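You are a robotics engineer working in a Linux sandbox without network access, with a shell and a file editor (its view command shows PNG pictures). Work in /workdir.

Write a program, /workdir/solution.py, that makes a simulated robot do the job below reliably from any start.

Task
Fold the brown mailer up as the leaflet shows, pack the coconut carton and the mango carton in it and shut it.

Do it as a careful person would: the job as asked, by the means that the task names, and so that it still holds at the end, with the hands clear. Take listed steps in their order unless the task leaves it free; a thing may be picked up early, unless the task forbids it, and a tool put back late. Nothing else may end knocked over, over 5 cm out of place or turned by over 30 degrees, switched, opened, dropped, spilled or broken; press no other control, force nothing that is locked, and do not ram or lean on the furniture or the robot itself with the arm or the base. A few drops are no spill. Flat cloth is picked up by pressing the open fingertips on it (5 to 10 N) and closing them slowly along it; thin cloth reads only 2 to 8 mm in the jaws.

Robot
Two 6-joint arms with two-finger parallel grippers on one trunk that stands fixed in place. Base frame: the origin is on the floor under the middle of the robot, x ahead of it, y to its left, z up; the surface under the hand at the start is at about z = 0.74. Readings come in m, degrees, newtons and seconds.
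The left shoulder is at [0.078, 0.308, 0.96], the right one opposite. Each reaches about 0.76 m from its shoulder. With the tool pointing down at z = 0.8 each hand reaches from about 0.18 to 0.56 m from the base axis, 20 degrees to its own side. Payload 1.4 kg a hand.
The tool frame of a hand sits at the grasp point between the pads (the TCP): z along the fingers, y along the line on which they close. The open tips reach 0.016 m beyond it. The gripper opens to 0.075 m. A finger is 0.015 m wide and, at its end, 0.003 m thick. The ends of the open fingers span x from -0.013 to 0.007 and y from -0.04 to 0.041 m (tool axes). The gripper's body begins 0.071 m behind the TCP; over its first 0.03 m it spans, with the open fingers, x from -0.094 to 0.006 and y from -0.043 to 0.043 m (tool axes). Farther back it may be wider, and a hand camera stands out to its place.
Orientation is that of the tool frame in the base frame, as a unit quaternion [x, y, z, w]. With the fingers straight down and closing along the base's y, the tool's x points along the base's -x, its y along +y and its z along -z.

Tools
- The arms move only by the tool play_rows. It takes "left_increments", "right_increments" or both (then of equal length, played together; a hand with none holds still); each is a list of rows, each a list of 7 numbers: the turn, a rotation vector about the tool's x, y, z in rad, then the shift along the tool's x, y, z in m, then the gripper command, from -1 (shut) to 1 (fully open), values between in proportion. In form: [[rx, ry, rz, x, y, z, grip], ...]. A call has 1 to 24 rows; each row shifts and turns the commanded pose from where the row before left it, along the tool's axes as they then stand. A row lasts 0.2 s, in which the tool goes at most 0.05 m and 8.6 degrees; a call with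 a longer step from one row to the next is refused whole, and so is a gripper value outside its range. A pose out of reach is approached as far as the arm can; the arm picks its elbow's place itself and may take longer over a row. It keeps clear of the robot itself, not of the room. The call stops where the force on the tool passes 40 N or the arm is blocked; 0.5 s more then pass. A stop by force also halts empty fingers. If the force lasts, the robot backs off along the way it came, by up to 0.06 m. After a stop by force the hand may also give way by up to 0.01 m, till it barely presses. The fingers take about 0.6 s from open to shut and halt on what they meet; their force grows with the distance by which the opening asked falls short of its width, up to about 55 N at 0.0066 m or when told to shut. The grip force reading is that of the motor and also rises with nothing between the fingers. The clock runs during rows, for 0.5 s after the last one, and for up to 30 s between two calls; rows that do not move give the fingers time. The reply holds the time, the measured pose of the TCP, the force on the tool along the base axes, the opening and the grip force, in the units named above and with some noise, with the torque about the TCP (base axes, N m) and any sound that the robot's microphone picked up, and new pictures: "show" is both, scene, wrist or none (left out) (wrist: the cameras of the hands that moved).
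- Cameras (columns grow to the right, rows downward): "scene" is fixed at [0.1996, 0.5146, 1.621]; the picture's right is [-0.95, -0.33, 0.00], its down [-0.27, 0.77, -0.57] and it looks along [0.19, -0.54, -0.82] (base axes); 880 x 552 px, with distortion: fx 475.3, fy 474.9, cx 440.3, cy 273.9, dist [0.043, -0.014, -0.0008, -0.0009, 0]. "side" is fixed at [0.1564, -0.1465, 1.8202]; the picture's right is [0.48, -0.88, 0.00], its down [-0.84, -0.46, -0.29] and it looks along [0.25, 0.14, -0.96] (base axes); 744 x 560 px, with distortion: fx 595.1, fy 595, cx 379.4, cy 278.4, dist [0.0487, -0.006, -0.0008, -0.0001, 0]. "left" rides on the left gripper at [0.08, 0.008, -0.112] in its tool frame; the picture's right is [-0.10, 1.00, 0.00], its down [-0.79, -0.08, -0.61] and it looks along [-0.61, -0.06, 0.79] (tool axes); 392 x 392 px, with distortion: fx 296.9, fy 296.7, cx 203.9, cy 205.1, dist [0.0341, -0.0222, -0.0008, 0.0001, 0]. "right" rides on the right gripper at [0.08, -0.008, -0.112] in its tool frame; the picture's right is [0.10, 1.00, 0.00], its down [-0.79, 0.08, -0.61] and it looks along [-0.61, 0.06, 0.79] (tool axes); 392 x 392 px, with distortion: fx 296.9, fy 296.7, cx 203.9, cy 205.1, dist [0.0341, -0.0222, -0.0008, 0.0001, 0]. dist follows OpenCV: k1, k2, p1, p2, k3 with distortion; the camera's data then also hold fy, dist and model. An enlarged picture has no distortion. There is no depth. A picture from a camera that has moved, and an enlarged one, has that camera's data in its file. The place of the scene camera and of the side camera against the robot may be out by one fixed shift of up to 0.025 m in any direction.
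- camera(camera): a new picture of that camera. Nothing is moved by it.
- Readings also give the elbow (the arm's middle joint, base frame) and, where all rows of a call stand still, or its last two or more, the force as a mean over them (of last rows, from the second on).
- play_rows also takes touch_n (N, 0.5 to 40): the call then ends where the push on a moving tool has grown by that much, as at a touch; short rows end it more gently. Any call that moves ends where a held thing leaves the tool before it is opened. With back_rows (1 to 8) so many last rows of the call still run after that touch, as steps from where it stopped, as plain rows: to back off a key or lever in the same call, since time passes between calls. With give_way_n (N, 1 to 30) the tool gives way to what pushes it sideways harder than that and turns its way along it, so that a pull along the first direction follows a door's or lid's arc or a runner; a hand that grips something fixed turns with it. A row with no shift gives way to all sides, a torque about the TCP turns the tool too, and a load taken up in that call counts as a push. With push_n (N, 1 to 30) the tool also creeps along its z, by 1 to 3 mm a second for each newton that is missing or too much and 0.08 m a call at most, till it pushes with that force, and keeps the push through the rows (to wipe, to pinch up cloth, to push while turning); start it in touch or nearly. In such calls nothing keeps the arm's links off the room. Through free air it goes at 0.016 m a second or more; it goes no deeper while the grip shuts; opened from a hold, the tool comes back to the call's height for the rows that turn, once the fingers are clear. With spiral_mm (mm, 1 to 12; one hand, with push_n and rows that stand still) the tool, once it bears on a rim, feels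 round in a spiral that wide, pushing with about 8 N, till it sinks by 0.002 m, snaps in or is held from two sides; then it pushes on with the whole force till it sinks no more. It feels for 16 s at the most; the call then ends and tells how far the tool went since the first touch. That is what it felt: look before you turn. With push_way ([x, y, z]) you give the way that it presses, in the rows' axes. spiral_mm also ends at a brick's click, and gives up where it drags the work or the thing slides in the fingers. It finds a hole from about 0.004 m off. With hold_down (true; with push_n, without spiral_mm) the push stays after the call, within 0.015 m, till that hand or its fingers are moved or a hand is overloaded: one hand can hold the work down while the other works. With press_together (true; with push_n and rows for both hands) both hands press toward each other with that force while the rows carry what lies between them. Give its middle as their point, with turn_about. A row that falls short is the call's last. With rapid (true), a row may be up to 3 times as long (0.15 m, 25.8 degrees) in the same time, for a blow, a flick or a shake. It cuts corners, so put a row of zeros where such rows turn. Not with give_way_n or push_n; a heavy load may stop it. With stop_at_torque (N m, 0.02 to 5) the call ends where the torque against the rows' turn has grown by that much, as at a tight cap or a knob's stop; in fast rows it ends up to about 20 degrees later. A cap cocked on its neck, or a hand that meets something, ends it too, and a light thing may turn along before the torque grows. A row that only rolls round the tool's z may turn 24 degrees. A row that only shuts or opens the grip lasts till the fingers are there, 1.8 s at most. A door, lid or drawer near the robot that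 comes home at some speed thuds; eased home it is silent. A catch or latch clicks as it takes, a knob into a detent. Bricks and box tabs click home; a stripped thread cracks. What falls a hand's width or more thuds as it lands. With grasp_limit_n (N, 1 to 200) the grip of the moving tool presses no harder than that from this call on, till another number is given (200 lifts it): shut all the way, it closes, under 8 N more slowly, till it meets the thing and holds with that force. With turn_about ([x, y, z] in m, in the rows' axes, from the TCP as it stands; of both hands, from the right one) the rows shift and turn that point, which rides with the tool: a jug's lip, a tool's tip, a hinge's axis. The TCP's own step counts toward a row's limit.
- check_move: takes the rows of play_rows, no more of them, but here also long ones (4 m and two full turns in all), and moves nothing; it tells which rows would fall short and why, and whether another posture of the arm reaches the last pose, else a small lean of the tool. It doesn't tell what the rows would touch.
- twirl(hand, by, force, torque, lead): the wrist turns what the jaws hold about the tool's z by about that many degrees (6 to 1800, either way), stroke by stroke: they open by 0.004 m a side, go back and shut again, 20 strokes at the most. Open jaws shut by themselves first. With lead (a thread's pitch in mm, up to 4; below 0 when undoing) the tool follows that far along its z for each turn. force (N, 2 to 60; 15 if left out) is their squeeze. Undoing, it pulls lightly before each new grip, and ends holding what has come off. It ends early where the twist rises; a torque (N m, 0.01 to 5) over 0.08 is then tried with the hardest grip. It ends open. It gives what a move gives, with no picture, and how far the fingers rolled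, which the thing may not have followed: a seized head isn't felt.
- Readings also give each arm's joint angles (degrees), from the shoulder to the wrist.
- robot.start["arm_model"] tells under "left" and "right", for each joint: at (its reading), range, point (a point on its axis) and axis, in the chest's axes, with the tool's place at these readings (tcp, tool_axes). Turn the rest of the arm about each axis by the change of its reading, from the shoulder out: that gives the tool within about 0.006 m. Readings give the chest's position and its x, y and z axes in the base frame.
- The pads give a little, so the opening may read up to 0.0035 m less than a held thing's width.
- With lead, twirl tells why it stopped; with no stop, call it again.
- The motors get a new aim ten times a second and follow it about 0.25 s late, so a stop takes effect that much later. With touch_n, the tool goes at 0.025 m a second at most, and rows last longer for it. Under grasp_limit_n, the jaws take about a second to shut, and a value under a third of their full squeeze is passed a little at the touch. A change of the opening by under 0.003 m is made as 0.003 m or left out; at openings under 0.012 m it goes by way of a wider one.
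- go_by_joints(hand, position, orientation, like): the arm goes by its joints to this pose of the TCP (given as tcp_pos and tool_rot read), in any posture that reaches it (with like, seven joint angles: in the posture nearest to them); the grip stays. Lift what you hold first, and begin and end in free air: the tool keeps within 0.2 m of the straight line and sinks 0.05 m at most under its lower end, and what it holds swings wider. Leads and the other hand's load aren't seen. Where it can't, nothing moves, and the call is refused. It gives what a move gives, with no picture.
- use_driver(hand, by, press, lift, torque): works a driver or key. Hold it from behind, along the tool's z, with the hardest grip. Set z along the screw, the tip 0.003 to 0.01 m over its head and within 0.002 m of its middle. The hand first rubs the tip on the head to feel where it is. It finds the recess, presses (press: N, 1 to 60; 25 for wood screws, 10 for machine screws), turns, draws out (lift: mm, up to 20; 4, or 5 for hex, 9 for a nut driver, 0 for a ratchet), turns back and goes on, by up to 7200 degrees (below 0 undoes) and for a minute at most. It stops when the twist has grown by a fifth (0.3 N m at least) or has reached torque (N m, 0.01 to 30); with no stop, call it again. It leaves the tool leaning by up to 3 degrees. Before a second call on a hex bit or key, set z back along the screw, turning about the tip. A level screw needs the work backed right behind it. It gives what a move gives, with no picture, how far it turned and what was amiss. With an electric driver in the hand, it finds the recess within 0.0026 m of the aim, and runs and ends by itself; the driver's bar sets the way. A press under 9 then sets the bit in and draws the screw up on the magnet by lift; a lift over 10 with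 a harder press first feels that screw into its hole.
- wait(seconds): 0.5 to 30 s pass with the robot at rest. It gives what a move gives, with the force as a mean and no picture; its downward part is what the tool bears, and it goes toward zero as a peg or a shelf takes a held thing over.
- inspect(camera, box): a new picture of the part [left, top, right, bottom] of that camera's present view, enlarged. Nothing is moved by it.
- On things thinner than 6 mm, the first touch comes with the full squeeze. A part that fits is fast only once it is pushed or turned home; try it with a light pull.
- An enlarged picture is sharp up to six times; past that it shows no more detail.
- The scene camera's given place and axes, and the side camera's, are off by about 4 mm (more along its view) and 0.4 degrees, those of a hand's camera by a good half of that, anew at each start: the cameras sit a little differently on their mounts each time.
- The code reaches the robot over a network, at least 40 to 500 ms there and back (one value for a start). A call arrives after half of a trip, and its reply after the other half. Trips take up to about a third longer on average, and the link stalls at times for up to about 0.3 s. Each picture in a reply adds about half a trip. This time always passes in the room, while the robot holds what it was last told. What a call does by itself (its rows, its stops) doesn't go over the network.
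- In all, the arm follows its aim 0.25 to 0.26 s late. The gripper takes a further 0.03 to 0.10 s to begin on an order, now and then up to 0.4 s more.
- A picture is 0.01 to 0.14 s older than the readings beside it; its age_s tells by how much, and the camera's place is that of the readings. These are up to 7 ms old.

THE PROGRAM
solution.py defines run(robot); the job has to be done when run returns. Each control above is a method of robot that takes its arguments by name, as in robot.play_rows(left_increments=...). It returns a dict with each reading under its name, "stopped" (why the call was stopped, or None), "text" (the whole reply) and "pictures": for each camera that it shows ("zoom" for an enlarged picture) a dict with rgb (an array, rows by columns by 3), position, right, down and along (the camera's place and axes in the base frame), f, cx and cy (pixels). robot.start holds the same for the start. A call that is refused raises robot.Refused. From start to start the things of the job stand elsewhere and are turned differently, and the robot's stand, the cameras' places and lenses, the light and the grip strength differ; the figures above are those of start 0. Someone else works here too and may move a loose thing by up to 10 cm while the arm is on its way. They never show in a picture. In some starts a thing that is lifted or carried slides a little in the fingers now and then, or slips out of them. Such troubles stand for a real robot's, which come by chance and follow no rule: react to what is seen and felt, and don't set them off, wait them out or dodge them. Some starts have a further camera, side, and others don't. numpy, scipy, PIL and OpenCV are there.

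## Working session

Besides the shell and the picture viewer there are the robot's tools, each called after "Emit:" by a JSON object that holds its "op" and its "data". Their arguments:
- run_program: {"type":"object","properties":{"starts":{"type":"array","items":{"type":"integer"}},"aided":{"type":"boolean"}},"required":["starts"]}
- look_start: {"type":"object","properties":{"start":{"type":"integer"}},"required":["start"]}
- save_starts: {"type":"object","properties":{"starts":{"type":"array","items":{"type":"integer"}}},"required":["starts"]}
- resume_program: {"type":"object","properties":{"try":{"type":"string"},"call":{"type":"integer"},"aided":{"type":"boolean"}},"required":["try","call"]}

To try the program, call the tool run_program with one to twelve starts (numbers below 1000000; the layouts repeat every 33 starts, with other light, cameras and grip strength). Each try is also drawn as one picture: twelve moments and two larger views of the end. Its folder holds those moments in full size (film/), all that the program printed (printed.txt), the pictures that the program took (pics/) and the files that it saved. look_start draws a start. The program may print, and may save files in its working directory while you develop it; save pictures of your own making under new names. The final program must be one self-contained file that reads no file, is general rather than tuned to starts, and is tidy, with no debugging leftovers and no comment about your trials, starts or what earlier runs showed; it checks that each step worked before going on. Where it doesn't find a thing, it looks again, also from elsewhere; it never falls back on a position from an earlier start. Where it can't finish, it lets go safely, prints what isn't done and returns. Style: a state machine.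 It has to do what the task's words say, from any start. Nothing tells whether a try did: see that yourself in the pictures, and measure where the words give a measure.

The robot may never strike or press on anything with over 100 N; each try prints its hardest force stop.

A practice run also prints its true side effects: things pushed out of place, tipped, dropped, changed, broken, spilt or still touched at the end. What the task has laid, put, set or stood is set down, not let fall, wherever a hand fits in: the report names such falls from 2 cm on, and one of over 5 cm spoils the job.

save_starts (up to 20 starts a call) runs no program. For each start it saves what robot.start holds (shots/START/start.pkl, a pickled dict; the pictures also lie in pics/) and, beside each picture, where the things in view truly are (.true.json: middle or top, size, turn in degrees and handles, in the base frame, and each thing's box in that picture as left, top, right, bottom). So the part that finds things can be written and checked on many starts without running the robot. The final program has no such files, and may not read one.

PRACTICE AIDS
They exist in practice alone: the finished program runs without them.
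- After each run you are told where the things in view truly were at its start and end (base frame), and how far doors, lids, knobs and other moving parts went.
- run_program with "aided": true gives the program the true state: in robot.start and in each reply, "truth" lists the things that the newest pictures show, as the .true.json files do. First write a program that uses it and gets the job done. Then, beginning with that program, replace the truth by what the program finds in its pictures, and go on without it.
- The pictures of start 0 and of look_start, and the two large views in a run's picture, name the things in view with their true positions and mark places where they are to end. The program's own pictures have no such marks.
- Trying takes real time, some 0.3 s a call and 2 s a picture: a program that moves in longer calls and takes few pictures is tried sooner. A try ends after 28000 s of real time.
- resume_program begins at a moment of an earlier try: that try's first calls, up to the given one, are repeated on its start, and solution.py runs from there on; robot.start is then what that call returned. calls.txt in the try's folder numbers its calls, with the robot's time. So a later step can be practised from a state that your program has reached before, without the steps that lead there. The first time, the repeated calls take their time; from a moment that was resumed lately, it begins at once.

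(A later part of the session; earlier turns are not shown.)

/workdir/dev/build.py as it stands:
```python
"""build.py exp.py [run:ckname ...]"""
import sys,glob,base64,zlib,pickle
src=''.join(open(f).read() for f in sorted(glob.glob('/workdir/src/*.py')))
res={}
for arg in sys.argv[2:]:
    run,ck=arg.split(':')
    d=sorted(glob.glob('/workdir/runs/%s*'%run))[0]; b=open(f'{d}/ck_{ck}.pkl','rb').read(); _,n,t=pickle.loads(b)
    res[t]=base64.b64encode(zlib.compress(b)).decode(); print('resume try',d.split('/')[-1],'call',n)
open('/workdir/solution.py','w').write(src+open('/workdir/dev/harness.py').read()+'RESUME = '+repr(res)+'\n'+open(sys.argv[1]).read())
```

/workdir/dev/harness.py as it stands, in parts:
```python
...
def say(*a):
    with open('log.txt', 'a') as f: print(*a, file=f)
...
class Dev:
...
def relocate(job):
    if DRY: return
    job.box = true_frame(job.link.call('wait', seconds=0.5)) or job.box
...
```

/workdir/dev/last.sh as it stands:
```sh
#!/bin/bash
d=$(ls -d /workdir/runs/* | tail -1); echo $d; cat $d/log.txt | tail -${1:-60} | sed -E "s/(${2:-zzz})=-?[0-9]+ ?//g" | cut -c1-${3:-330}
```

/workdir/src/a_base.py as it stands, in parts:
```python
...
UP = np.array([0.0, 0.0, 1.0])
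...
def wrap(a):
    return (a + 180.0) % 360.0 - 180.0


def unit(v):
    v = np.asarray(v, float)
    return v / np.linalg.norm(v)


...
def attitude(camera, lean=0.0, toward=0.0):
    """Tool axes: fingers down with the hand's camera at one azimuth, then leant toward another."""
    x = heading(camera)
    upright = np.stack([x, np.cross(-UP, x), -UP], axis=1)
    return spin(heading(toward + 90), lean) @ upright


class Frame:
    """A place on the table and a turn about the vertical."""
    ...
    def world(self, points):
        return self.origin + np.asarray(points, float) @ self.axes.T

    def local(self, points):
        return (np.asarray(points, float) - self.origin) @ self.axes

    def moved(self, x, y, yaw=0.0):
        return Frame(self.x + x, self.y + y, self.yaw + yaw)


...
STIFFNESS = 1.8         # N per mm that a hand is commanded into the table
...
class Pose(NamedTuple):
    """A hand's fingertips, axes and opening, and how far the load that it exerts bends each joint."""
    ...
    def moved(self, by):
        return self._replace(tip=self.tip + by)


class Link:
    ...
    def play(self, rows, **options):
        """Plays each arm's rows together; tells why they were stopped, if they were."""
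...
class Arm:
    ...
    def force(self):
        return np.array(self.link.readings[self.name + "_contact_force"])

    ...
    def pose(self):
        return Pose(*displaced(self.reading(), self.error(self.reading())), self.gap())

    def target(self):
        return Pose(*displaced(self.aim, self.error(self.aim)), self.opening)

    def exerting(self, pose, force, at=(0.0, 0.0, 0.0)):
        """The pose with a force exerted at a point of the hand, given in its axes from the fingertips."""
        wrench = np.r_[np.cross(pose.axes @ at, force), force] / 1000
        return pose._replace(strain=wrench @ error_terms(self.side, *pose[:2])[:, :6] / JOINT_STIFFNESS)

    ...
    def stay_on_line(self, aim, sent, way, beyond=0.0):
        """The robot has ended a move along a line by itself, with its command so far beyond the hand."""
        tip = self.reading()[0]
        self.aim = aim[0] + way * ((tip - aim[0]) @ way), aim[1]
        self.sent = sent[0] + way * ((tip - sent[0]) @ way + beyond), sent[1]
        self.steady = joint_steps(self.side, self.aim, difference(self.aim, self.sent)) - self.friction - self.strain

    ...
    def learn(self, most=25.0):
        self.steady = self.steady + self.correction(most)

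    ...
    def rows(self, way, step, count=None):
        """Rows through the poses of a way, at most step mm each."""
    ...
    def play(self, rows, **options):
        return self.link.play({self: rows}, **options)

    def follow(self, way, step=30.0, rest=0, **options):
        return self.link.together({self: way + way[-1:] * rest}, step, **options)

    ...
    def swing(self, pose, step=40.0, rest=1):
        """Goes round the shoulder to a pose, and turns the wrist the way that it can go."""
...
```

Emit:
{"op": "run_program", "data": {"starts": [6,28,11,19], "aided": true}}

```text
start 6: the program ran to its end; ended at 485 s after 214 calls; force stops 0; side effects: none; picture: runs/065_start6/film.png
truly, at the start (base frame, m): brown mailer middle [0.478, 0.199, 0.741], turned 95.0 degrees; coconut carton middle [0.647, 0.502, 0.75], turned 132.0 degrees; brown mailer inside top [0.474, 0.198, 0.743], turned 95.0 degrees; mango carton middle [0.552, -0.139, 0.75], turned -28.0 degrees; brown mailer right lid wing middle [0.295, 0.289, 0.741], turned to 0.0 degrees (shut 90.0, open 0.0); brown mailer right back ear middle [0.382, 0.306, 0.741], turned to 0.0 degrees (shut 90.0, open 0.0); brown mailer right inner wall middle [0.461, 0.392, 0.741], turned to 0.0 degrees (shut 90.0, open 0.0); brown mailer right wall top middle [0.464, 0.358, 0.741], turned to 0.0 degrees (shut 90.0, open 0.0); brown mailer right outer wall middle [0.467, 0.323, 0.741], turned to -0.0 degrees (shut 90.0, open 0.0); brown mailer tuck flap middle [0.222, 0.177, 0.741], turned to -0.0 degrees (shut 90.0, open 0.0); brown mailer lid middle [0.304, 0.184, 0.741], turned to -0.0 degrees (shut 90.0, open 0.0)
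truly, at the end (base frame, m): brown mailer middle [0.392, 0.003, 0.742], turned -92.0 degrees; coconut carton middle [0.46, 0.496, 0.75], turned 170.0 degrees; brown mailer inside top [0.396, 0.003, 0.743], turned -92.0 degrees; mango carton middle [0.461, -0.377, 0.75], turned 0.0 degrees
truly, parts that move: brown mailer right lid wing turns from 90 (shut) to 0 (open) degrees: 0 at the start, 0 to 0 on the way, 0 at the end; brown mailer right back ear turns from 90 (shut) to 0 (open) degrees: 0 at the start, 0 to 0.1 on the way, 0 at the end; brown mailer right inner wall turns from 90 (shut) to 0 (open) degrees: 0 at the start, 0 to 0.1 on the way, 0 at the end; brown mailer right wall top turns from 90 (shut) to 0 (open) degrees: 0 at the start, 0 to 0 on the way, -0 at the end; brown mailer right outer wall turns from 90 (shut) to 0 (open) degrees: -0 at the start, -0.2 to -0 on the way, 0 at the end; brown mailer tuck flap turns from 90 (shut) to 0 (open) degrees: -0 at the start, -0 to -0 on the way, 0 at the end; brown mailer lid turns from 90 (shut) to 0 (open) degrees: -0 at the start, -0 to 0.1 on the way, 0 at the end; brown mailer back wall turns from 90 (shut) to 0 (open) degrees: -0 at the start, -0.1 to -0 on the way, -0 at the end

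start 28: the program ran to its end; ended at 692 s after 280 calls; force stops 0; side effects: none; picture: runs/065_start28/film.png
truly, at the start (base frame, m): brown mailer middle [0.379, 0.0, 0.741], turned 139.0 degrees; coconut carton middle [0.505, 0.393, 0.75], turned -143.0 degrees; brown mailer inside top [0.376, -0.003, 0.743], turned 139.0 degrees; mango carton middle [0.468, -0.224, 0.75], turned 41.0 degrees; brown mailer left lid wing middle [0.342, -0.2, 0.741], turned to 0.0 degrees (shut 90.0, open 0.0); brown mailer tuck flap middle [0.209, -0.193, 0.741], turned to -0.0 degrees (shut 90.0, open 0.0); brown mailer lid middle [0.264, -0.131, 0.741], turned to -0.0 degrees (shut 90.0, open 0.0); brown mailer left back ear middle [0.408, -0.141, 0.741], turned to 0.0 degrees (shut 90.0, open 0.0)
truly, at the end (base frame, m): brown mailer middle [0.37, -0.003, 0.742], turned -91.0 degrees; coconut carton middle [0.505, 0.393, 0.75], turned -143.0 degrees; brown mailer inside top [0.374, -0.003, 0.743], turned -91.0 degrees; mango carton middle [0.46, -0.379, 0.75], turned 0.0 degrees; brown mailer left inner wall middle [0.374, 0.191, 0.742], turned to 0.1 degrees (shut 90.0, open 0.0); brown mailer left wall top middle [0.374, 0.157, 0.742], turned to -0.1 degrees (shut 90.0, open 0.0); brown mailer right inner wall middle [0.365, -0.197, 0.742], turned to 0.1 degrees (shut 90.0, open 0.0); brown mailer right wall top middle [0.366, -0.163, 0.742], turned to -0.1 degrees (shut 90.0, open 0.0); brown mailer left outer wall middle [0.373, 0.122, 0.742], turned to 0.0 degrees (shut 90.0, open 0.0); brown mailer right outer wall middle [0.367, -0.128, 0.742], turned to 0.0 degrees (shut 90.0, open 0.0); brown mailer right back ear middle [0.454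, -0.12, 0.742], turned to 0.0 degrees (shut 90.0, open 0.0); brown mailer left back ear middle [0.459, 0.11, 0.742], turned to 0.1 degrees (shut 90.0, open 0.0); brown mailer left front ear middle [0.286, 0.114, 0.742], turned to 0.0 degrees (shut 90.0, open 0.0); brown mailer right front ear middle [0.28, -0.116, 0.742], turned to 0.0 degrees (shut 90.0, open 0.0); brown mailer right lid wing middle [0.542, -0.113, 0.742], turned to -0.0 degrees (shut 90.0, open 0.0); brown mailer left lid wing middle [0.547, 0.098, 0.742], turned to 0.0 degrees (shut 90.0, open 0.0)
truly, parts that move: brown mailer left lid wing turns from 90 (shut) to 0 (open) degrees: 0 at the start, 0 to 0 on the way, 0 at the end; brown mailer tuck flap turns from 90 (shut) to 0 (open) degrees: -0 at the start, -0.1 to 0.1 on the way, -0 at the end; brown mailer lid turns from 90 (shut) to 0 (open) degrees: -0 at the start, -0 to -0 on the way, 0 at the end; brown mailer left back ear turns from 90 (shut) to 0 (open) degrees: 0 at the start, 0 to 0.1 on the way, 0.1 at the end; brown mailer right front ear turns from 90 (shut) to 0 (open) degrees: -0 at the start, -0 to -0 on the way, 0 at the end; brown mailer front wall turns from 90 (shut) to 0 (open) degrees: 0 at the start, 0 to 0 on the way, 0 at the end; brown mailer right outer wall turns from 90 (shut) to 0 (open) degrees: -0 at the start, -0 to -0 on the way, 0 at the end; brown mailer right wall top turns from 90 (shut) to 0 (open) degrees: 0 at the start, -0.1 to 0.1 on the way, -0.1 at the end

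start 11: the program ran to its end; ended at 96 s after 46 calls; force stops 0; side effects: none; picture: runs/065_start11/film.png
truly, at the start (base frame, m): brown mailer middle [0.304, 0.026, 0.741], turned -53.0 degrees; coconut carton middle [0.354, 0.368, 0.75], turned -52.0 degrees; brown mailer inside top [0.307, 0.028, 0.743], turned -53.0 degrees; mango carton middle [0.318, -0.323, 0.75], turned -117.0 degrees; brown mailer right front ear middle [0.304, -0.118, 0.741], turned to -0.0 degrees (shut 90.0, open 0.0); brown mailer right outer wall middle [0.379, -0.074, 0.741], turned to -0.0 degrees (shut 90.0, open 0.0); brown mailer right wall top middle [0.4, -0.102, 0.741], turned to 0.0 degrees (shut 90.0, open 0.0); brown mailer right inner wall middle [0.421, -0.129, 0.741], turned to 0.0 degrees (shut 90.0, open 0.0); brown mailer front wall middle [0.234, -0.027, 0.741], turned to 0.0 degrees (shut 90.0, open 0.0); brown mailer right back ear middle [0.443, -0.014, 0.741], turned to 0.0 degrees (shut 90.0, open 0.0); brown mailer back wall middle [0.375, 0.079, 0.741], turned to -0.0 degrees (shut 90.0, open 0.0); brown mailer left front ear middle [0.166, 0.066, 0.741], turned to -0.0 degrees (shut 90.0, open 0.0); brown mailer right lid wing middle [0.507, 0.047, 0.741], turned to 0.0 degrees (shut 90.0, open 0.0); brown mailer left outer wall middle [0.229, 0.126, 0.741], turned to -0.0 degrees (shut 90.0, open 0.0); brown mailer left lid wing middle [0.381, 0.215, 0.741], turned to 0.0 degrees (shut 90.0, open 0.0); brown mailer lid middle [0.444, 0.131, 0.741], turned to -0.0 degrees (shut 90.0, open 0.0)
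truly, at the end (base frame, m): brown mailer middle [0.304, 0.026, 0.741], turned -53.0 degrees; coconut carton middle [0.354, 0.368, 0.75], turned -52.0 degrees; brown mailer inside top [0.307, 0.028, 0.743], turned -53.0 degrees; mango carton middle [0.463, -0.377, 0.75], turned 180.0 degrees
truly, parts that move: brown mailer right front ear turns from 90 (shut) to 0 (open) degrees: -0 at the start, -0 to -0 on the way, -0 at the end; brown mailer right outer wall turns from 90 (shut) to 0 (open) degrees: -0 at the start, -0 to -0 on the way, -0 at the end; brown mailer right wall top turns from 90 (shut) to 0 (open) degrees: 0 at the start, 0 to 0 on the way, 0 at the end; brown mailer right inner wall turns from 90 (shut) to 0 (open) degrees: 0 at the start, 0 to 0 on the way, 0 at the end; brown mailer front wall turns from 90 (shut) to 0 (open) degrees: 0 at the start, 0 to 0 on the way, 0 at the end; brown mailer right back ear turns from 90 (shut) to 0 (open) degrees: 0 at the start, 0 to 0 on the way, 0 at the end; brown mailer back wall turns from 90 (shut) to 0 (open) degrees: -0 at the start, -0 to -0 on the way, -0 at the end; brown mailer left front ear turns from 90 (shut) to 0 (open) degrees: -0 at the start, -0 to -0 on the way, -0 at the end

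start 19: the program ran to its end; ended at 155 s after 66 calls; force stops 0; side effects: none; picture: runs/065_start19/film.png
truly, at the start (base frame, m): brown mailer middle [0.546, 0.188, 0.741], turned 150.0 degrees; coconut carton middle [0.398, 0.433, 0.75], turned -154.0 degrees; brown mailer inside top [0.544, 0.184, 0.743], turned 150.0 degrees; mango carton middle [0.638, -0.178, 0.75], turned 101.0 degrees; brown mailer right inner wall middle [0.378, 0.286, 0.741], turned to 0.0 degrees (shut 90.0, open 0.0); brown mailer right wall top middle [0.408, 0.268, 0.741], turned to 0.0 degrees (shut 90.0, open 0.0); brown mailer right front ear middle [0.49, 0.32, 0.741], turned to -0.0 degrees (shut 90.0, open 0.0); brown mailer tuck flap middle [0.416, -0.034, 0.741], turned to -0.0 degrees (shut 90.0, open 0.0)
truly, at the end (base frame, m): brown mailer middle [0.546, 0.188, 0.741], turned 150.0 degrees; coconut carton middle [0.398, 0.433, 0.75], turned -154.0 degrees; brown mailer inside top [0.544, 0.184, 0.743], turned 150.0 degrees; mango carton middle [0.638, -0.178, 0.75], turned 101.0 degrees
truly, parts that move: brown mailer right inner wall turns from 90 (shut) to 0 (open) degrees: 0 at the start, 0 to 0 on the way, 0 at the end; brown mailer right wall top turns from 90 (shut) to 0 (open) degrees: 0 at the start, 0 to 0 on the way, 0 at the end; brown mailer right front ear turns from 90 (shut) to 0 (open) degrees: -0 at the start, -0 to -0 on the way, -0 at the end; brown mailer tuck flap turns from 90 (shut) to 0 (open) degrees: -0 at the start, -0 to -0 on the way, -0 at the end; brown mailer right back ear turns from 90 (shut) to 0 (open) degrees: 0 at the start, 0 to 0 on the way, 0 at the end; brown mailer right outer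 wall turns from 90 (shut) to 0 (open) degrees: -0 at the start, -0 to -0 on the way, -0 at the end; brown mailer back wall turns from 90 (shut) to 0 (open) degrees: -0 at the start, -0 to -0 on the way, -0 at the end; brown mailer right lid wing turns from 90 (shut) to 0 (open) degrees: 0 at the start, 0 to 0 on the way, 0 at the end
```

```bash
cd /workdir; for d in $(ls -d runs/* | tail -4); do echo $d; cut -c1-220 $d/log.txt | tail -25; done
```

```text
runs/065_start11
#24 50s r tip 389 1 164 |e 0 2 -6 |F -3 -3 -2 |g 75 right hand out of reach, approached as far as the arm can: row 2 (row 2: joint 4 at its end (1 is at the shoulder); short by 0.005 m and 0.0 degrees) [304 26 1 -53/0] 
calibrated 11111111 belief 299 27 -52.4 minus truth -4.9 1.1 0.6 t=55
near 155.0 station 342.0 0.0 room 11 turn 400.0
== ck survey call 26
plan to 350 -0 -90 by [(-109, 187), (194, 0)]; belief 299 27 -52.4 minus truth -4.9 1.2 0.6 t=55
took mango right (0, 0) gap 45.1
FAILED the mango carton isn't to be seen
runs/065_start19
#14 29s l tip 440 90 152 |e -0 0 -18 |F 0 -0 -1 |g 75 left hand out of reach, approached as far as the arm can: row 2 (row 2: joint 4 at its end (1 is at the shoulder); short by 0.015 m and 0.0 degrees) [546 188 1 150/0]
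#23 50s r tip 449 39 119 |e 9 -11 -1 |F -3 -4 1 |g 75 right hand out of reach, approached as far as the arm can: row 6 (row 6: the arm can't take that pose from this posture; short by 0.006 m and 2.0 degr 
#25 52s r tip 462 45 94 |e 24 19 -76 |F -3 -3 -1 |g 75 right hand out of reach, approached as far as the arm can: row 1 (row 1: joint 4 at its end (1 is at the shoulder); short by 0.028 m and 1.0 degrees) 
#26 57s r tip 106 -589 326 |e 91 -33 106 |F -0 1 -2 |g 75 right hand out of reach, approached as far as the arm can: row 22 (row 22: joint 4 at its end (1 is at the shoulder); short by 0.012 m and 2.0 degrees 
calibrated 11111111 belief 554 180 147.5 minus truth 7.8 -8.1 -2.5 t=56
near 305.0 station 400.0 0.0 room 103 turn 500.0
== ck survey call 27
plan to 485 73 -157 by [(116, -88), (0, 258)]; belief 554 180 147.5 minus truth 7.7 -8.2 -2.5 t=61
#36 77s r tip -266 260 133 |e -4 -8 -37 |F 1 2 1 |g 75 right hand out of reach, approached as far as the arm can: row 3 (row 3: the arm can't take that pose from this posture; short by 0.019 m and 1.0 degr 
#45 100s r tip -269 263 127 |e -6 -4 -43 |F 2 1 -0 |g 75 right hand out of reach, approached as far as the arm can: row 3 (row 3: the arm can't take that pose from this posture; short by 0.021 m and 1.0 degr 
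#54 123s r tip -267 263 122 |e -4 -5 -48 |F 3 3 0 |g 75 right hand out of reach, approached as far as the arm can: row 2 (row 2: the arm can't take that pose from this posture; short by 0.006 m and 0.0 degr 
#63 146s r tip -263 272 110 |e -0 4 -60 |F 4 4 -4 |g 75 right hand out of reach, approached as far as the arm can: row 3 (row 3: the arm can't take that pose from this posture; short by 0.021 m and 1.0 degr 
FAILED the mango carton can't be taken
runs/065_start28
calibrated 11111111 belief 378 1 138.7 minus truth -1.0 1.4 -0.3 t=58
near 195.0 station 376.0 0.0 room 1 turn 400.0
== ck survey call 26
plan to 376 44 -151 by [(-116, -88), (-109, 187)]; belief 378 1 138.7 minus truth -0.8 1.1 -0.3 t=58
took mango right (0, 0) gap 45.1
plan to 376 44 -151 by [(-116, -88), (-109, 187)]; belief 378 1 138.6 minus truth -1.0 1.3 -0.4 t=97
plan to 354 19 -112 by [(-194, 0), (0, 258)]; belief 339 69 178.2 minus truth -2.9 4.2 0.2 t=143
plan to 350 -0 -90 by [(-194, 0), (109, 187)]; belief 299 91 -151.2 minus truth -4.0 4.7 -0.2 t=188
plan to 350 -0 -90 by [(-194, 0), (116, 88)]; belief 285 44 -121.7 minus truth -4.3 4.7 0.3 t=227
plan to 376 0 -90 by [(-194, 0), (125, 0)]; belief 321 5 -100.4 minus truth -3.2 3.0 -0.4 t=266
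plan to 376 0 -90 by [(-194, 0), (194, 0)]; belief 353 1 -96.3 minus truth -3.0 3.3 -0.3 t=309
plan to 376 0 -90 by [(-194, 0), (194, 0)]; belief 360 0 -94.6 minus truth -3.2 3.3 -0.6 t=350
plan to 376 0 -90 by [(-194, 0), (194, 0)]; belief 361 -0 -94.3 minus truth -2.0 2.9 -0.3 t=388
plan to 376 0 -90 by [(-194, 0), (194, 0)]; belief 362 0 -94.0 minus truth -2.7 2.4 0.0 t=427
plan to 376 0 -90 by [(-194, 0), (194, 0)]; belief 364 -0 -93.6 minus truth -2.4 2.9 -0.6 t=469
plan to 376 0 -90 by [(-194, 0), (194, 0)]; belief 364 0 -93.4 minus truth -2.2 2.5 -0.4 t=507
plan to 376 0 -90 by [(-194, 0), (194, 0)]; belief 365 -0 -92.8 minus truth -2.0 2.9 0.2 t=546
plan to 376 0 -90 by [(-194, 0), (194, 0)]; belief 366 -0 -92.2 minus truth -2.3 2.7 -0.2 t=585
plan to 376 0 -90 by [(-194, 0), (194, 0)]; belief 366 -0 -91.9 minus truth -2.8 2.6 0.1 t=624
plan to 376 0 -90 by [(-194, 0), (194, 0)]; belief 367 -0 -91.7 minus truth -2.9 2.7 -0.7 t=663
FAILED the mailer can't be brought into place
runs/065_start6
#23 51s r tip 443 32 118 |e 3 -18 -2 |F -1 -1 0 |g 75 right hand out of reach, approached as far as the arm can: row 6 (row 6: joint 4 at its end (1 is at the shoulder); short by 0.008 m and 4.0 degrees) [478 199 1 95/0]
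calibrated 11111111 belief 478 198 94.9 minus truth 0.2 -1.4 -0.1 t=59
near 300.0 station 394.0 0.0 room 50 turn 475.0
== ck survey call 28
plan to 488 48 165 by [(116, -88), (-116, 88)]; belief 478 197 94.9 minus truth 0.2 -1.7 -0.1 t=59
took coconut left (34, -14) gap 49.7
plan to 488 48 165 by [(116, -88), (-116, 88)]; belief 478 198 94.9 minus truth 0.2 -1.4 -0.1 t=102
took mango right (24, 0) gap 45.1
plan to 488 48 165 by [(116, -88), (-116, 88)]; belief 478 198 94.9 minus truth 0.2 -1.5 -0.1 t=139
#79 177s r tip -265 -82 152 |e 7 -6 -18 |F -2 1 1 |g 0 right hand out of reach, approached as far as the arm can: row 3 (row 3: the arm can't take that pose from this posture; short by 0.013 m and 0.0 degr [448 65 2 142/
plan to 448 52 -162 by [(-116, -88), (-109, 187)]; belief 448 63 142.2 minus truth 0.4 -1.5 0.2 t=183
#98 223s r tip -222 23 167 |e 0 -0 -3 |F 2 2 -1 |g 0 right hand out of reach, approached as far as the arm can: row 3 (row 3: the arm can't take that pose from this posture; short by 0.007 m and 0.0 degr [435 86 2 167/0]
plan to 430 44 -136 by [(-116, -88), (0, 258)]; belief 434 87 167.6 minus truth -0.9 1.4 0.6 t=229
#118 270s r tip -224 190 155 |e -5 2 -15 |F 2 2 0 |g 0 right hand out of reach, approached as far as the arm can: row 3 (row 3: the arm can't take that pose from this posture; short by 0.018 m and 0.0 degr [381 69 2 -161
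plan to 425 1 -91 by [(-125, 0), (109, 187)]; belief 380 71 -160.9 minus truth -0.7 2.0 0.1 t=275
#133 311s r tip -162 247 144 |e -4 -0 -26 |F 2 0 1 |g 0 right hand out of reach, approached as far as the arm can: row 3 (row 3: the arm can't take that pose from this posture; short by 0.023 m and 0.0 degr [366 33 2 -13
plan to 425 -0 -90 by [(-194, 0), (116, 88)]; belief 366 31 -130.4 minus truth 0.5 -1.6 -0.4 t=317
plan to 394 0 -90 by [(-194, 0), (194, 0)]; belief 398 8 -101.3 minus truth -0.4 -0.6 -0.3 t=358
laid out belief 392 2 -91.8 minus truth -0.3 -0.5 0.2 t=396
#188 435s l tip -23 33 147 |e -1 4 -23 |F -2 -3 -2 |g 75 left hand out of reach, approached as far as the arm can: row 4 (row 4: joint 4 at its end (1 is at the shoulder); short by 0.028 m and 0.0 degrees) [392 3 2 -92/0
#211 478s r tip 16 28 132 |e -3 -3 -38 |F -1 1 -1 |g 75 right hand out of reach, approached as far as the arm can: row 3 (row 3: joint 4 at its end (1 is at the shoulder); short by 0.009 m and 0.0 degrees) 
calibrated 10111111111111111111 belief 391 5 -91.5 minus truth -1.2 2.1 0.5 t=484
== ck canon call 214
```

```bash
cd /workdir; ls runs/065_start28/pics | tail -5; ls runs/065_start11/pics | tail -3; python - <<'E'
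import cv2,glob,numpy as np
a=cv2.imread(sorted(glob.glob('runs/065_start28/pics/*scene.png'))[-1]); b=cv2.imread(sorted(glob.glob('runs/065_start11/pics/*scene.png'))[-1])
im=np.hstack([a,b]); cv2.imwrite('/tmp/a.png',(255*(im/255.)**0.75).astype(np.uint8))
E
grep -n "^#\(7[0-9]\|8[0-9]\|9[0-8]\) " runs/065_start6/full.txt | cut -c1-130
```

```text
276_scene.png
293_scene.json
293_scene.png
309_scene.json
309_scene.png
041_right.png
060_scene.json
060_scene.png
55:#70 157s l tip 118 -87 6 |e 2 1 21 |F -0 3 0 |g 0 STOP  [478 199 2 95/0] 
56:#71 159s r tip -115 88 22 |e 1 -0 2 |F 1 1 1 |g 0  [478 199 2 95/0] 
57:#72 160s r tip -115 86 21 |e 1 -2 1 |F -0 -0 -0 |g 0  [478 199 2 95/0] 
58:#73 161s r tip -115 87 21 |e 1 -1 1 |F 1 -1 1 |g 0  [478 199 2 95/0] 
59:#74 163s r tip -114 87 10 |e 2 -1 25 |F -3 3 1 |g 0 STOP  [478 199 2 95/0] 
60:#75 168s l tip -26 86 3 |e 1 4 -3 |F 1 2 6 |g 0 |O -1 1 8  [449 66 2 142/0] 
61:#75 168s r tip -255 -93 9 |e 16 -17 -1 |F -1 1 8 |g 0 |O 1 2 6  [449 66 2 142/0] 
62:#76 170s l tip -28 76 102 |e -0 -6 -4 |F 0 -1 -1 |g 0  [448 65 2 142/0] 
63:#76 170s r tip -265 -81 95 |e 7 -5 -15 |F -0 -1 -2 |g 0  [448 65 2 142/0] 
64:#77 171s l tip -27 77 165 |e 0 -5 -5 |F 0 -0 -1 |g 0  [448 65 2 142/0] 
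65:#78 175s l tip 404 434 217 |e 7 3 -3 |F 1 1 -0 |g 75  [448 65 2 142/0] 
66:#79 177s r tip -265 -82 152 |e 7 -6 -18 |F -2 1 1 |g 0 right hand out of reach, approached as far as the arm can: row 3 (row 3:
67:#80 182s r tip -718 532 234 |e -6 6 14 |F -2 1 1 |g 75  [448 65 2 142/0] 
68:#81 183s r tip -716 533 234 |e -4 7 14 |F -2 0 0 |g 75  [448 65 2 142/0] 
69:#83 191s l tip -51 -169 91 |e 65 -81 11 |F 4 2 -0 |g 6  [448 65 2 142/0] 
70:#84 193s l tip -113 -87 79 |e 3 1 -1 |F -3 0 1 |g 0  [448 65 2 142/0] 
71:#85 198s r tip -107 196 77 |e 2 9 -3 |F 2 2 -1 |g 0  [448 65 2 142/0] 
72:#86 199s l tip -115 -90 19 |e 1 -2 -1 |F 1 -0 0 |g 0  [448 65 2 142/0] 
73:#87 200s l tip -119 -89 20 |e -3 -1 0 |F 6 2 0 |g 0  [448 65 2 142/0] 
74:#88 201s l tip -118 -88 20 |e -2 -0 0 |F -2 -1 0 |g 0  [448 65 2 142/0] 
75:#89 203s l tip -117 -88 10 |e -1 0 25 |F 4 2 1 |g 0 STOP  [449 65 2 142/0] 
76:#90 204s r tip -111 187 15 |e -2 -0 -5 |F -0 -0 1 |g 0  [449 65 2 142/0] 
77:#91 205s r tip -110 190 20 |e -1 3 -0 |F -0 -0 -1 |g 0  [449 65 2 142/0] 
78:#92 206s r tip -110 186 21 |e -1 -1 1 |F 1 3 1 |g 0  [449 65 2 142/0] 
79:#93 208s r tip -110 187 5 |e -1 0 20 |F -1 -1 3 |g 0 STOP  [449 65 2 142/0] 
80:#94 214s l tip -32 -152 4 |e -34 -15 -5 |F 0 1 7 |g 0  [438 86 2 167/0] 
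81:#94 214s r tip -219 28 12 |e 4 5 7 |F 2 3 1 |g 0 |O 0 1 7  [438 86 2 167/0] 
82:#95 215s l tip -10 -144 99 |e -12 -7 -11 |F -4 -2 -2 |g 0  [435 86 2 167/0] 
83:#95 215s r tip -219 25 98 |e 3 1 -7 |F 1 2 -1 |g 0  [435 86 2 167/0] 
84:#96 217s l tip -12 -146 161 |e -13 -10 -9 |F 5 2 -1 |g 0  [435 86 2 167/0] 
85:#97 222s l tip 642 -141 209 |e -2 -17 -11 |F 2 -2 1 |g 75  [435 86 2 167/0] 
86:#98 223s r tip -222 23 167 |e 0 -0 -3 |F 2 2 -1 |g 0 right hand out of reach, approached as far as the arm can: row 3 (row 3: t
```

View /tmp/a.png

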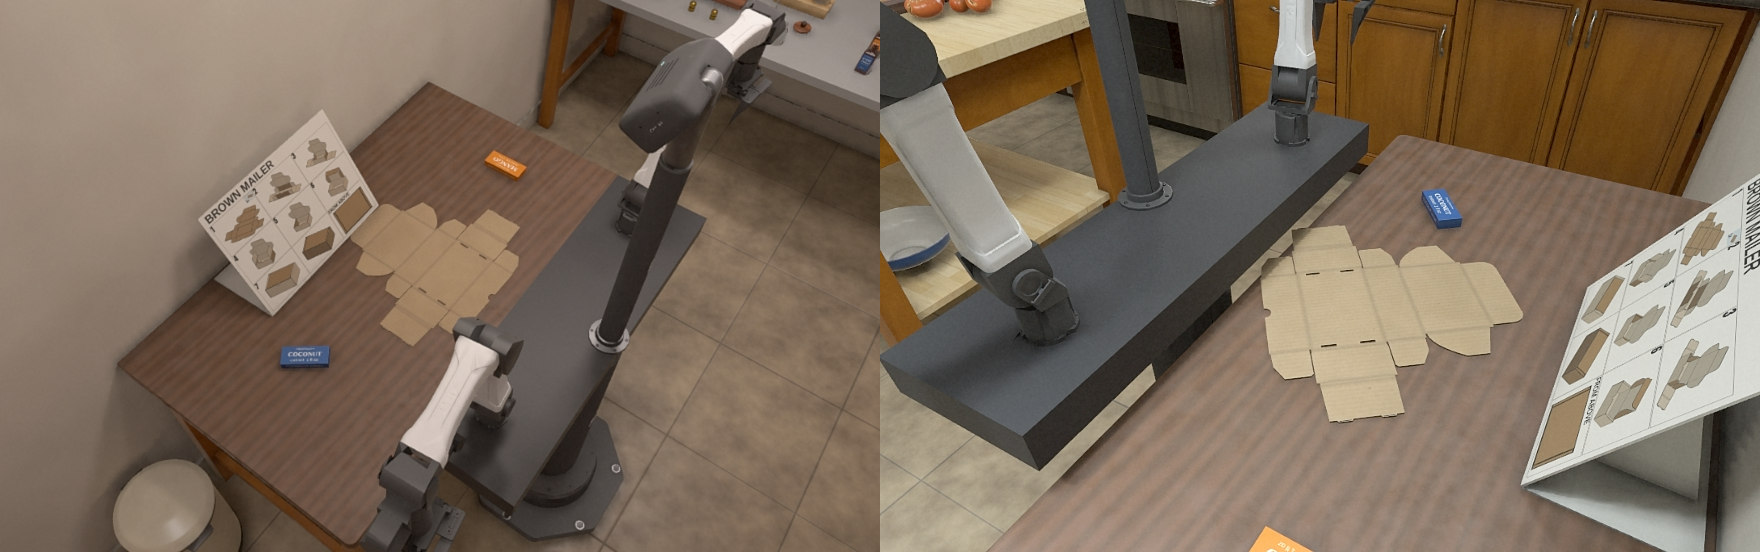

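```bash
cd /workdir; ls runs | head -22 | tr '\n' ' '; for d in runs/01[5-9]*; do echo $d; ls $d | tr '\n' ' '; echo; grep -n -i "drag" $d/*.txt | head -5 | cut -c1-200; done; grep -n "push_n" runs/019*/calls.txt | head -3 | cut -c1-300; sed -n 1,30p runs/019*/log.txt | cut -c1-150
```

```text
003_start0 004_start0 005_start0 006_start0 007_start0 008_start0 009_start0 010_start0 011_start0 012_start0 013_start20 013_start32 014_start32 015_start32 016_start32 017_start32 018_start32 019_start32 020_start32 021_start32 022_start32 023_start32 runs/015_start32
calls.txt data.pkl film film.png full.txt log.txt out.pkl printed.txt solution.py 
runs/016_start32
calls.txt film film.png full.txt log.txt out.pkl printed.txt solution.py 
runs/017_start32
calls.txt ck_cal.pkl ck_front.pkl film film.png full.txt log.txt out.pkl pics printed.txt solution.py 
runs/018_start32
calls.txt film film.png full.txt log.txt out.pkl printed.txt solution.py 
runs/019_start32
calls.txt ck_canon.pkl ck_front.pkl film film.png full.txt log.txt out.pkl pics printed.txt solution.py 
#74 136s l tip -371 -170 197 |e -0 -3 -3 |F -0 -1 0 |g 75  [369 -1 2 -104/0] 
369.0 -1.0 -104.46568536620251
#78 142s l tip -192 -3 110 |e 2 -3 0 |F 0 -3 -0 |g 0  
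#79 144s l tip -196 2 18 |e -2 2 -2 |F 0 -0 1 |g 0  
#82 148s l tip -194 1 5 |e 0 1 20 |F 1 0 3 |g 0 STOP  
#83 150s r tip 191 -1 92 |e -3 -1 -18 |F 1 -2 1 |g 0  [368 -1 2 -104/0] 
#84 152s r tip 190 4 18 |e -4 4 -2 |F -0 1 1 |g 0  
#87 157s r tip 195 1 3 |e 1 1 18 |F -1 2 3 |g 0 STOP  
#88 161s l tip -192 -27 4 |e -1 13 -1 |F 1 -0 6 |g 0  [375 -2 2 -96/0] 
#88 161s r tip 187 53 2 |e 2 -4 -1 |F -2 2 12 |g 0  
#89 163s l tip -191 -36 107 |e 0 4 2 |F 1 1 -1 |g 0  
#89 163s r tip 184 60 101 |e -0 3 -2 |F -0 1 -1 |g 0  
375.0 -2.0 -96.35648284001543
#91 166s l tip -195 2 21 |e -1 2 1 |F -0 -0 1 |g 0  
#93 169s l tip -194 -3 5 |e 0 -3 20 |F -1 -2 1 |g 0 STOP  
#95 172s r tip 193 2 22 |e -1 2 2 |F -0 0 1 |g 0  
#97 175s r tip 193 0 3 |e -1 0 18 |F -0 -0 3 |g 0 STOP  
#98 180s l tip -195 -12 4 |e -0 7 -1 |F 0 2 6 |g 0  [377 -2 2 -94/0] 
#98 180s r tip 192 14 3 |e 1 -10 -0 |F -0 1 12 |g 0  
#99 181s l tip -196 -18 105 |e -1 1 0 |F 0 1 -1 |g 0  
#99 181s r tip 188 27 102 |e -2 3 -1 |F -0 1 -2 |g 0  
377.0 -2.0 -93.83367653708808
#101 184s l tip -194 2 23 |e -0 2 3 |F -0 -0 2 |g 0  
#103 187s l tip -195 -3 5 |e -1 -3 20 |F 1 2 4 |g 0 STOP  
#105 190s r tip 190 -1 23 |e -4 -1 3 |F -0 1 0 |g 0  
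#107 193s r tip 195 -0 3 |e 1 -0 18 |F -0 -1 2 |g 0 STOP  
#108 198s l tip -196 -8 4 |e -0 4 -1 |F 0 -0 7 |g 0  [378 -2 2 -93/0] 
#108 198s r tip 194 7 3 |e 3 -7 -0 |F -1 1 9 |g 0  
#109 200s l tip -193 -9 105 |e 2 3 -0 |F 0 0 -1 |g 0  
#109 200s r tip 194 19 98 |e 2 5 -5 |F -1 -0 -0 |g 0  
```

```bash
cd /workdir; cat > /tmp/e2.py <<'E'
def trial(job, force, n, turn, opening=0.0, cam=15, lean=0, toward=0, ff=0.6, spots=((-194, 0, 0), (194, 0, 0))):
    relocate(job); box = job.box
    goal = Frame(410, 0, -90 + turn)
    frames = [Frame(box.x + s * (goal.x - box.x), box.y + s * (goal.y - box.y), box.yaw + s * wrap(goal.yaw - box.yaw)) for s in np.linspace(0, 1, n + 1)]
    ways = {}; first = {}
    for arm, spot in zip(job.arms, spots):
        axes = attitude(180 + cam * arm.side, lean, 180 + toward * arm.side)
        p = Pose(box.world(spot) + 16 * UP, axes, opening)
        if arm.target().tip[2] > 100: arm.swing(p.moved(40 * UP)); arm.learn()
        arm.follow([p], rest=1); arm.learn(4)
        arm.follow([p.moved(-18 * UP)], step=5, rest=2)
        first[arm] = box.local(arm.pose().tip)
        poses = [Pose(f.world(spot) + first[arm][2] * UP, axes, opening) for f in frames]
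        pulls = [arm.exerting(p, ff * force * unit(p.tip - l.tip + 1e-6) - 0.8 * force * UP) for l, p in zip(poses, poses[1:])]
        ways[arm] = [arm.exerting(poses[0], -0.8 * force * UP)] * 4 + pulls + pulls[-1:] * 2
    job.link.play({arm: arm.rows(way, 0, 1) for arm, way in ways.items()}, push_n=force)
    F = [a.force()[2] for a in job.arms]; relocate(job)
    out = []
    for arm, spot in zip(job.arms, spots):
        out.append('path %.0f lag %.0f slip %s' % (np.linalg.norm(frames[-1].world(spot) - box.world(spot)), np.linalg.norm((arm.pose().tip - ways[arm][-1].tip)[:2]), (job.box.local(arm.pose().tip) - first[arm]).round()[:2]))
        arm.stay_on_line(arm.aim, arm.sent, -UP, force / STIFFNESS)
        arm.steady = job.saved[arm.name] if arm.name in job.saved else arm.steady
    say(f'F{force} n{n} open{opening:.0f} cam{cam} lean{lean}/{toward} turn {wrap(job.box.yaw - box.yaw):.1f} of {wrap(goal.yaw - box.yaw):.1f} Fz {np.round(F)}', ' | '.join(out))
    job.link.play({arm: arm.rows([way[-1]._replace(strain=np.zeros(6)).moved(30 * UP)], 0, 3) for arm, way in ways.items()})
def experiment(job):
    Dev.quiet = True; job.saved = {}; sign = 1
    for kw in (dict(force=7, n=8), dict(force=4, n=8), dict(force=12, n=8), dict(force=20, n=8), dict(force=7, n=3), dict(force=7, n=18),
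               dict(force=7, n=8, opening=30), dict(force=7, n=8, lean=15, toward=90), dict(force=7, n=8, lean=15, toward=0), dict(force=7, n=8, lean=15, toward=180),
               dict(force=7, n=8, opening=30, lean=25, toward=90), dict(force=7, n=8, spots=((-116, 88, 0), (116, 88, 0))), dict(force=7, n=8, spots=((-125, 0, 0), (125, 0, 0))),
               dict(force=7, n=8, spots=((-109, 187, 0), (109, 187, 0))), dict(force=2.5, n=8)):
        trial(job, turn=12 * sign, **kw); sign = -sign
E
python dev/build.py /tmp/e2.py 065_start6:canon
```

```text
resume try 065_start6 call 214
```

Emit:
{"op": "resume_program", "data": {"try": "065_start6", "call": 214, "aided": true}}

```text
start 6: the program ran to its end; ended at 699 s after 122 calls; force stops 0; side effects: none; picture: runs/066_start6/film.png
truly, at the start (base frame, m): brown mailer middle [0.478, 0.199, 0.741], turned 95.0 degrees; coconut carton middle [0.647, 0.502, 0.75], turned 132.0 degrees; brown mailer inside top [0.474, 0.198, 0.743], turned 95.0 degrees; mango carton middle [0.552, -0.139, 0.75], turned -28.0 degrees; brown mailer right lid wing middle [0.295, 0.289, 0.741], turned to 0.0 degrees (shut 90.0, open 0.0); brown mailer right back ear middle [0.382, 0.306, 0.741], turned to 0.0 degrees (shut 90.0, open 0.0); brown mailer right inner wall middle [0.461, 0.392, 0.741], turned to 0.0 degrees (shut 90.0, open 0.0); brown mailer right wall top middle [0.464, 0.358, 0.741], turned to 0.0 degrees (shut 90.0, open 0.0); brown mailer right outer wall middle [0.467, 0.323, 0.741], turned to -0.0 degrees (shut 90.0, open 0.0); brown mailer tuck flap middle [0.222, 0.177, 0.741], turned to -0.0 degrees (shut 90.0, open 0.0); brown mailer lid middle [0.304, 0.184, 0.741], turned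 to -0.0 degrees (shut 90.0, open 0.0)
truly, at the end (base frame, m): brown mailer middle [0.409, -0.002, 0.742], turned -80.0 degrees; coconut carton middle [0.46, 0.496, 0.75], turned 170.0 degrees; brown mailer inside top [0.413, -0.001, 0.743], turned -80.0 degrees; mango carton middle [0.461, -0.377, 0.75], turned 0.0 degrees; brown mailer right inner wall middle [0.442, -0.193, 0.742], turned to 0.0 degrees (shut 90.0, open 0.0); brown mailer left inner wall middle [0.376, 0.19, 0.742], turned to 0.0 degrees (shut 90.0, open 0.0); brown mailer right wall top middle [0.436, -0.159, 0.742], turned to -0.0 degrees (shut 90.0, open 0.0); brown mailer left wall top middle [0.382, 0.156, 0.742], turned to -0.0 degrees (shut 90.0, open 0.0); brown mailer right outer wall middle [0.43, -0.125, 0.742], turned to -0.0 degrees (shut 90.0, open 0.0); brown mailer left outer wall middle [0.388, 0.121, 0.742], turned to 0.0 degrees (shut 90.0, open 0.0); brown mailer right back ear middle [0.514, -0.1, 0.742], turned to 0.0 degrees (shut 90.0, open 0.0); brown mailer left front ear middle [0.304, 0.097, 0.742], turned to 0.1 degrees (shut 90.0, open 0.0); brown mailer right front ear middle [0.343, -0.13, 0.742], turned to 0.0 degrees (shut 90.0, open 0.0); brown mailer left back ear middle [0.475, 0.126, 0.742], turned to 0.0 degrees (shut 90.0, open 0.0); brown mailer right lid wing middle [0.599, -0.076, 0.742], turned to 0.0 degrees (shut 90.0, open 0.0); brown mailer left lid wing middle [0.564, 0.132, 0.742], turned to 0.1 degrees (shut 90.0, open 0.0)
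truly, parts that move: brown mailer right lid wing turns from 90 (shut) to 0 (open) degrees: 0 at the start, 0 to 0 on the way, 0 at the end; brown mailer right back ear turns from 90 (shut) to 0 (open) degrees: 0 at the start, 0 to 0.1 on the way, 0 at the end; brown mailer right inner wall turns from 90 (shut) to 0 (open) degrees: 0 at the start, 0 to 0.1 on the way, 0 at the end; brown mailer right wall top turns from 90 (shut) to 0 (open) degrees: 0 at the start, -0.1 to 0.1 on the way, -0 at the end; brown mailer right outer wall turns from 90 (shut) to 0 (open) degrees: -0 at the start, -0.2 to -0 on the way, -0 at the end; brown mailer tuck flap turns from 90 (shut) to 0 (open) degrees: -0 at the start, -0 to -0 on the way, 0 at the end; brown mailer lid turns from 90 (shut) to 0 (open) degrees: -0 at the start, -0 to 0.1 on the way, 0 at the end; brown mailer back wall turns from 90 (shut) to 0 (open) degrees: -0 at the start, -0.1 to -0 on the way, -0 at the end
```

```bash
cd /workdir; dev/last.sh 30 zzz 200
```

```text
/workdir/runs/066_start6
F7 n8 open0 cam15 lean0/0 turn 11.0 of 14.0 Fz [9. 7.] path 30 lag 4 slip [ 3. -5.] | path 65 lag 2 slip [-1. 18.]
F4 n8 open0 cam15 lean0/0 turn -14.1 of -21.2 Fz [4. 5.] path 76 lag 2 slip [ 1. 24.] | path 66 lag 2 slip [ -3. -27.]
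F12 n8 open0 cam15 lean0/0 turn 14.2 of 17.0 Fz [13. 12.] path 59 lag 3 slip [  4. -13.] | path 56 lag 4 slip [ 1. 16.]
F20 n8 open0 cam15 lean0/0 turn -19.7 of -21.3 Fz [17. 19.] path 71 lag 12 slip [-1. 17.] | path 73 lag 18 slip [ -0. -22.]
F7 n3 open0 cam15 lean0/0 turn 17.8 of 23.0 Fz [10.  6.] path 77 lag 4 slip [  4. -16.] | path 77 lag 4 slip [-1. 25.]
F7 n18 open0 cam15 lean0/0 turn -15.4 of -18.8 Fz [7. 8.] path 64 lag 2 slip [ 1. 15.] | path 62 lag 4 slip [ -2. -12.]
F7 n8 open30 cam15 lean0/0 turn 16.6 of 20.9 Fz [9. 8.] path 69 lag 3 slip [  6. -22.] | path 71 lag 1 slip [3. 9.]
F7 n8 open0 cam15 lean15/90 turn -16.6 of -19.9 Fz [6. 6.] path 59 lag 4 slip [-1. 14.] | path 75 lag 6 slip [ -1. -18.]
F7 n8 open0 cam15 lean15/0 turn 6.8 of 20.9 Fz [13.  4.] path 72 lag 25 slip [  4. -12.] | path 68 lag 3 slip [-10.  61.]
F7 n8 open0 cam15 lean15/180 turn -8.1 of -11.9 Fz [9. 8.] path 54 lag 4 slip [ 0. 18.] | path 27 lag 8 slip [-0. -5.]
F7 n8 open30 cam15 lean25/90 turn 14.4 of 21.6 Fz [6. 7.] path 64 lag 4 slip [ -3. -20.] | path 82 lag 5 slip [ 0. 25.]
#310 658s l tip -93 111 2 |e -6 -5 1 |F -2 -1 6 |g 0 |O -2 6 9 left hand out of reach, approached as far as the arm can: row 10 (row 10: the arm can't take that pose from this posture; short by 0.004 
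F7 n8 open0 cam15 lean0/0 turn -9.2 of -17.3 Fz [6. 9.] path 40 lag 7 slip [4. 6.] | path 45 lag 7 slip [ 4. -5.]
#312 661s l tip -109 98 5 |e -4 -2 -27 |F -1 1 4 |g 0 left hand out of reach, approached as far as the arm can: row 1 (row 1: the arm can't take that pose from this posture; short by 0.008 m and 1.0 d
F7 n8 open0 cam15 lean0/0 turn 12.7 of 16.7 Fz [8. 6.] path 39 lag 10 slip [ 2. -5.] | path 34 lag 3 slip [-2. 13.]
#322 678s l tip -110 139 19 |e -1 -48 3 |F -0 0 -1 |g 0 left hand out of reach, approached as far as the arm can: row 6 (row 6: the arm can't take that pose from this posture; short by 0.029 m and 0.0
#323 679s l tip -111 138 20 |e -2 -49 22 |F -0 -0 -1 |g 0 left hand out of reach, approached as far as the arm can: row 1 (row 1: the arm can't take that pose from this posture; short by 0.005 m and 0
#324 680s r tip 116 95 26 |e 7 -92 10 |F 1 -2 1 |g 0 right hand out of reach, approached as far as the arm can: row 3 (row 3: the arm can't take that pose from this posture; short by 0.018 m and 0.0 d
#325 681s r tip 118 88 26 |e 9 -99 28 |F 0 -2 1 |g 0 right hand out of reach, approached as far as the arm can: row 1 (row 1: the arm can't take that pose from this posture; short by 0.004 m and 0.0 d
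#326 682s l tip -110 140 24 |e -70 -77 4 |F -0 -0 0 |g 0 left hand out of reach, approached as far as the arm can: row 1 (row 1: the arm can't take that pose from this posture; short by 0.047 m and 1.
#326 682s r tip 118 88 26 |e -46 -53 -0 |F 0 -1 1 |g 0 right hand out of reach, approached as far as the arm can: row 1 (row 1: the arm can't take that pose from this posture; short by 0.047 m and 0.0
F7 n8 open0 cam15 lean0/0 turn 0.0 of -20.3 Fz [0. 1.] path 75 lag 104 slip [1. 2.] | path 72 lag 71 slip [-0. -0.]
#328 684s l tip -110 140 24 |e -70 -77 -26 |F -0 -0 0 |g 0 left hand out of reach, approached as far as the arm can: row 1 (row 1: the arm can't take that pose from this posture; short by 0.033 m and 
#328 684s r tip 120 88 25 |e -44 -53 -31 |F 0 1 1 |g 0 right hand out of reach, approached as far as the arm can: row 1 (row 1: the arm can't take that pose from this posture; short by 0.029 m and 2.0
F2.5 n8 open0 cam15 lean0/0 turn 1.5 of 3.7 Fz [5. 3.] path 9 lag 1 slip [-0. -2.] | path 16 lag 7 slip [-2.  5.]
```

```bash
cd /workdir; python - <<'E'
s=open('/tmp/e2.py').read()
s=s.replace("for arm, way in ways.items()}, push_n=force)","for arm, way in ways.items()}, push_n=force, push_way=(-axes[2]).tolist())")
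a=s.index("    for kw in ("); b=s.index("        trial(job, turn=12")
s=s[:a]+'''    for kw in (dict(force=14, n=8), dict(force=14, n=8, lean=20, toward=15), dict(force=14, n=8, lean=20, toward=15), dict(force=7, n=8, lean=20, toward=15),
               dict(force=14, n=8, lean=8, toward=15), dict(force=14, n=8, lean=8, toward=15),
               dict(force=14, n=8, lean=20, toward=15, opening=25), dict(force=14, n=8, lean=20, toward=15, cam=105), dict(force=14, n=8, lean=20, toward=15, cam=105),
               dict(force=14, n=8, lean=20, toward=15, spots=((-116, 88, 0), (116, 88, 0))), dict(force=14, n=8, lean=20, toward=15, spots=((-116, 88, 0), (116, 88, 0))),
               dict(force=14, n=8, spots=((-125, 0, 0), (125, 0, 0))), dict(force=14, n=8, spots=((-116, -88, 0), (116, -88, 0)), cam=60),
               dict(force=14, n=8, lean=25, toward=15, spots=((-109, 187, 0), (109, 187, 0))), dict(force=14, n=8, lean=25, toward=15, spots=((-109, 187, 0), (109, 187, 0)))):
'''+s[b:]
open('/tmp/e2.py','w').write(s)
E
python dev/build.py /tmp/e2.py 065_start6:canon
```

```text
resume try 065_start6 call 214
```

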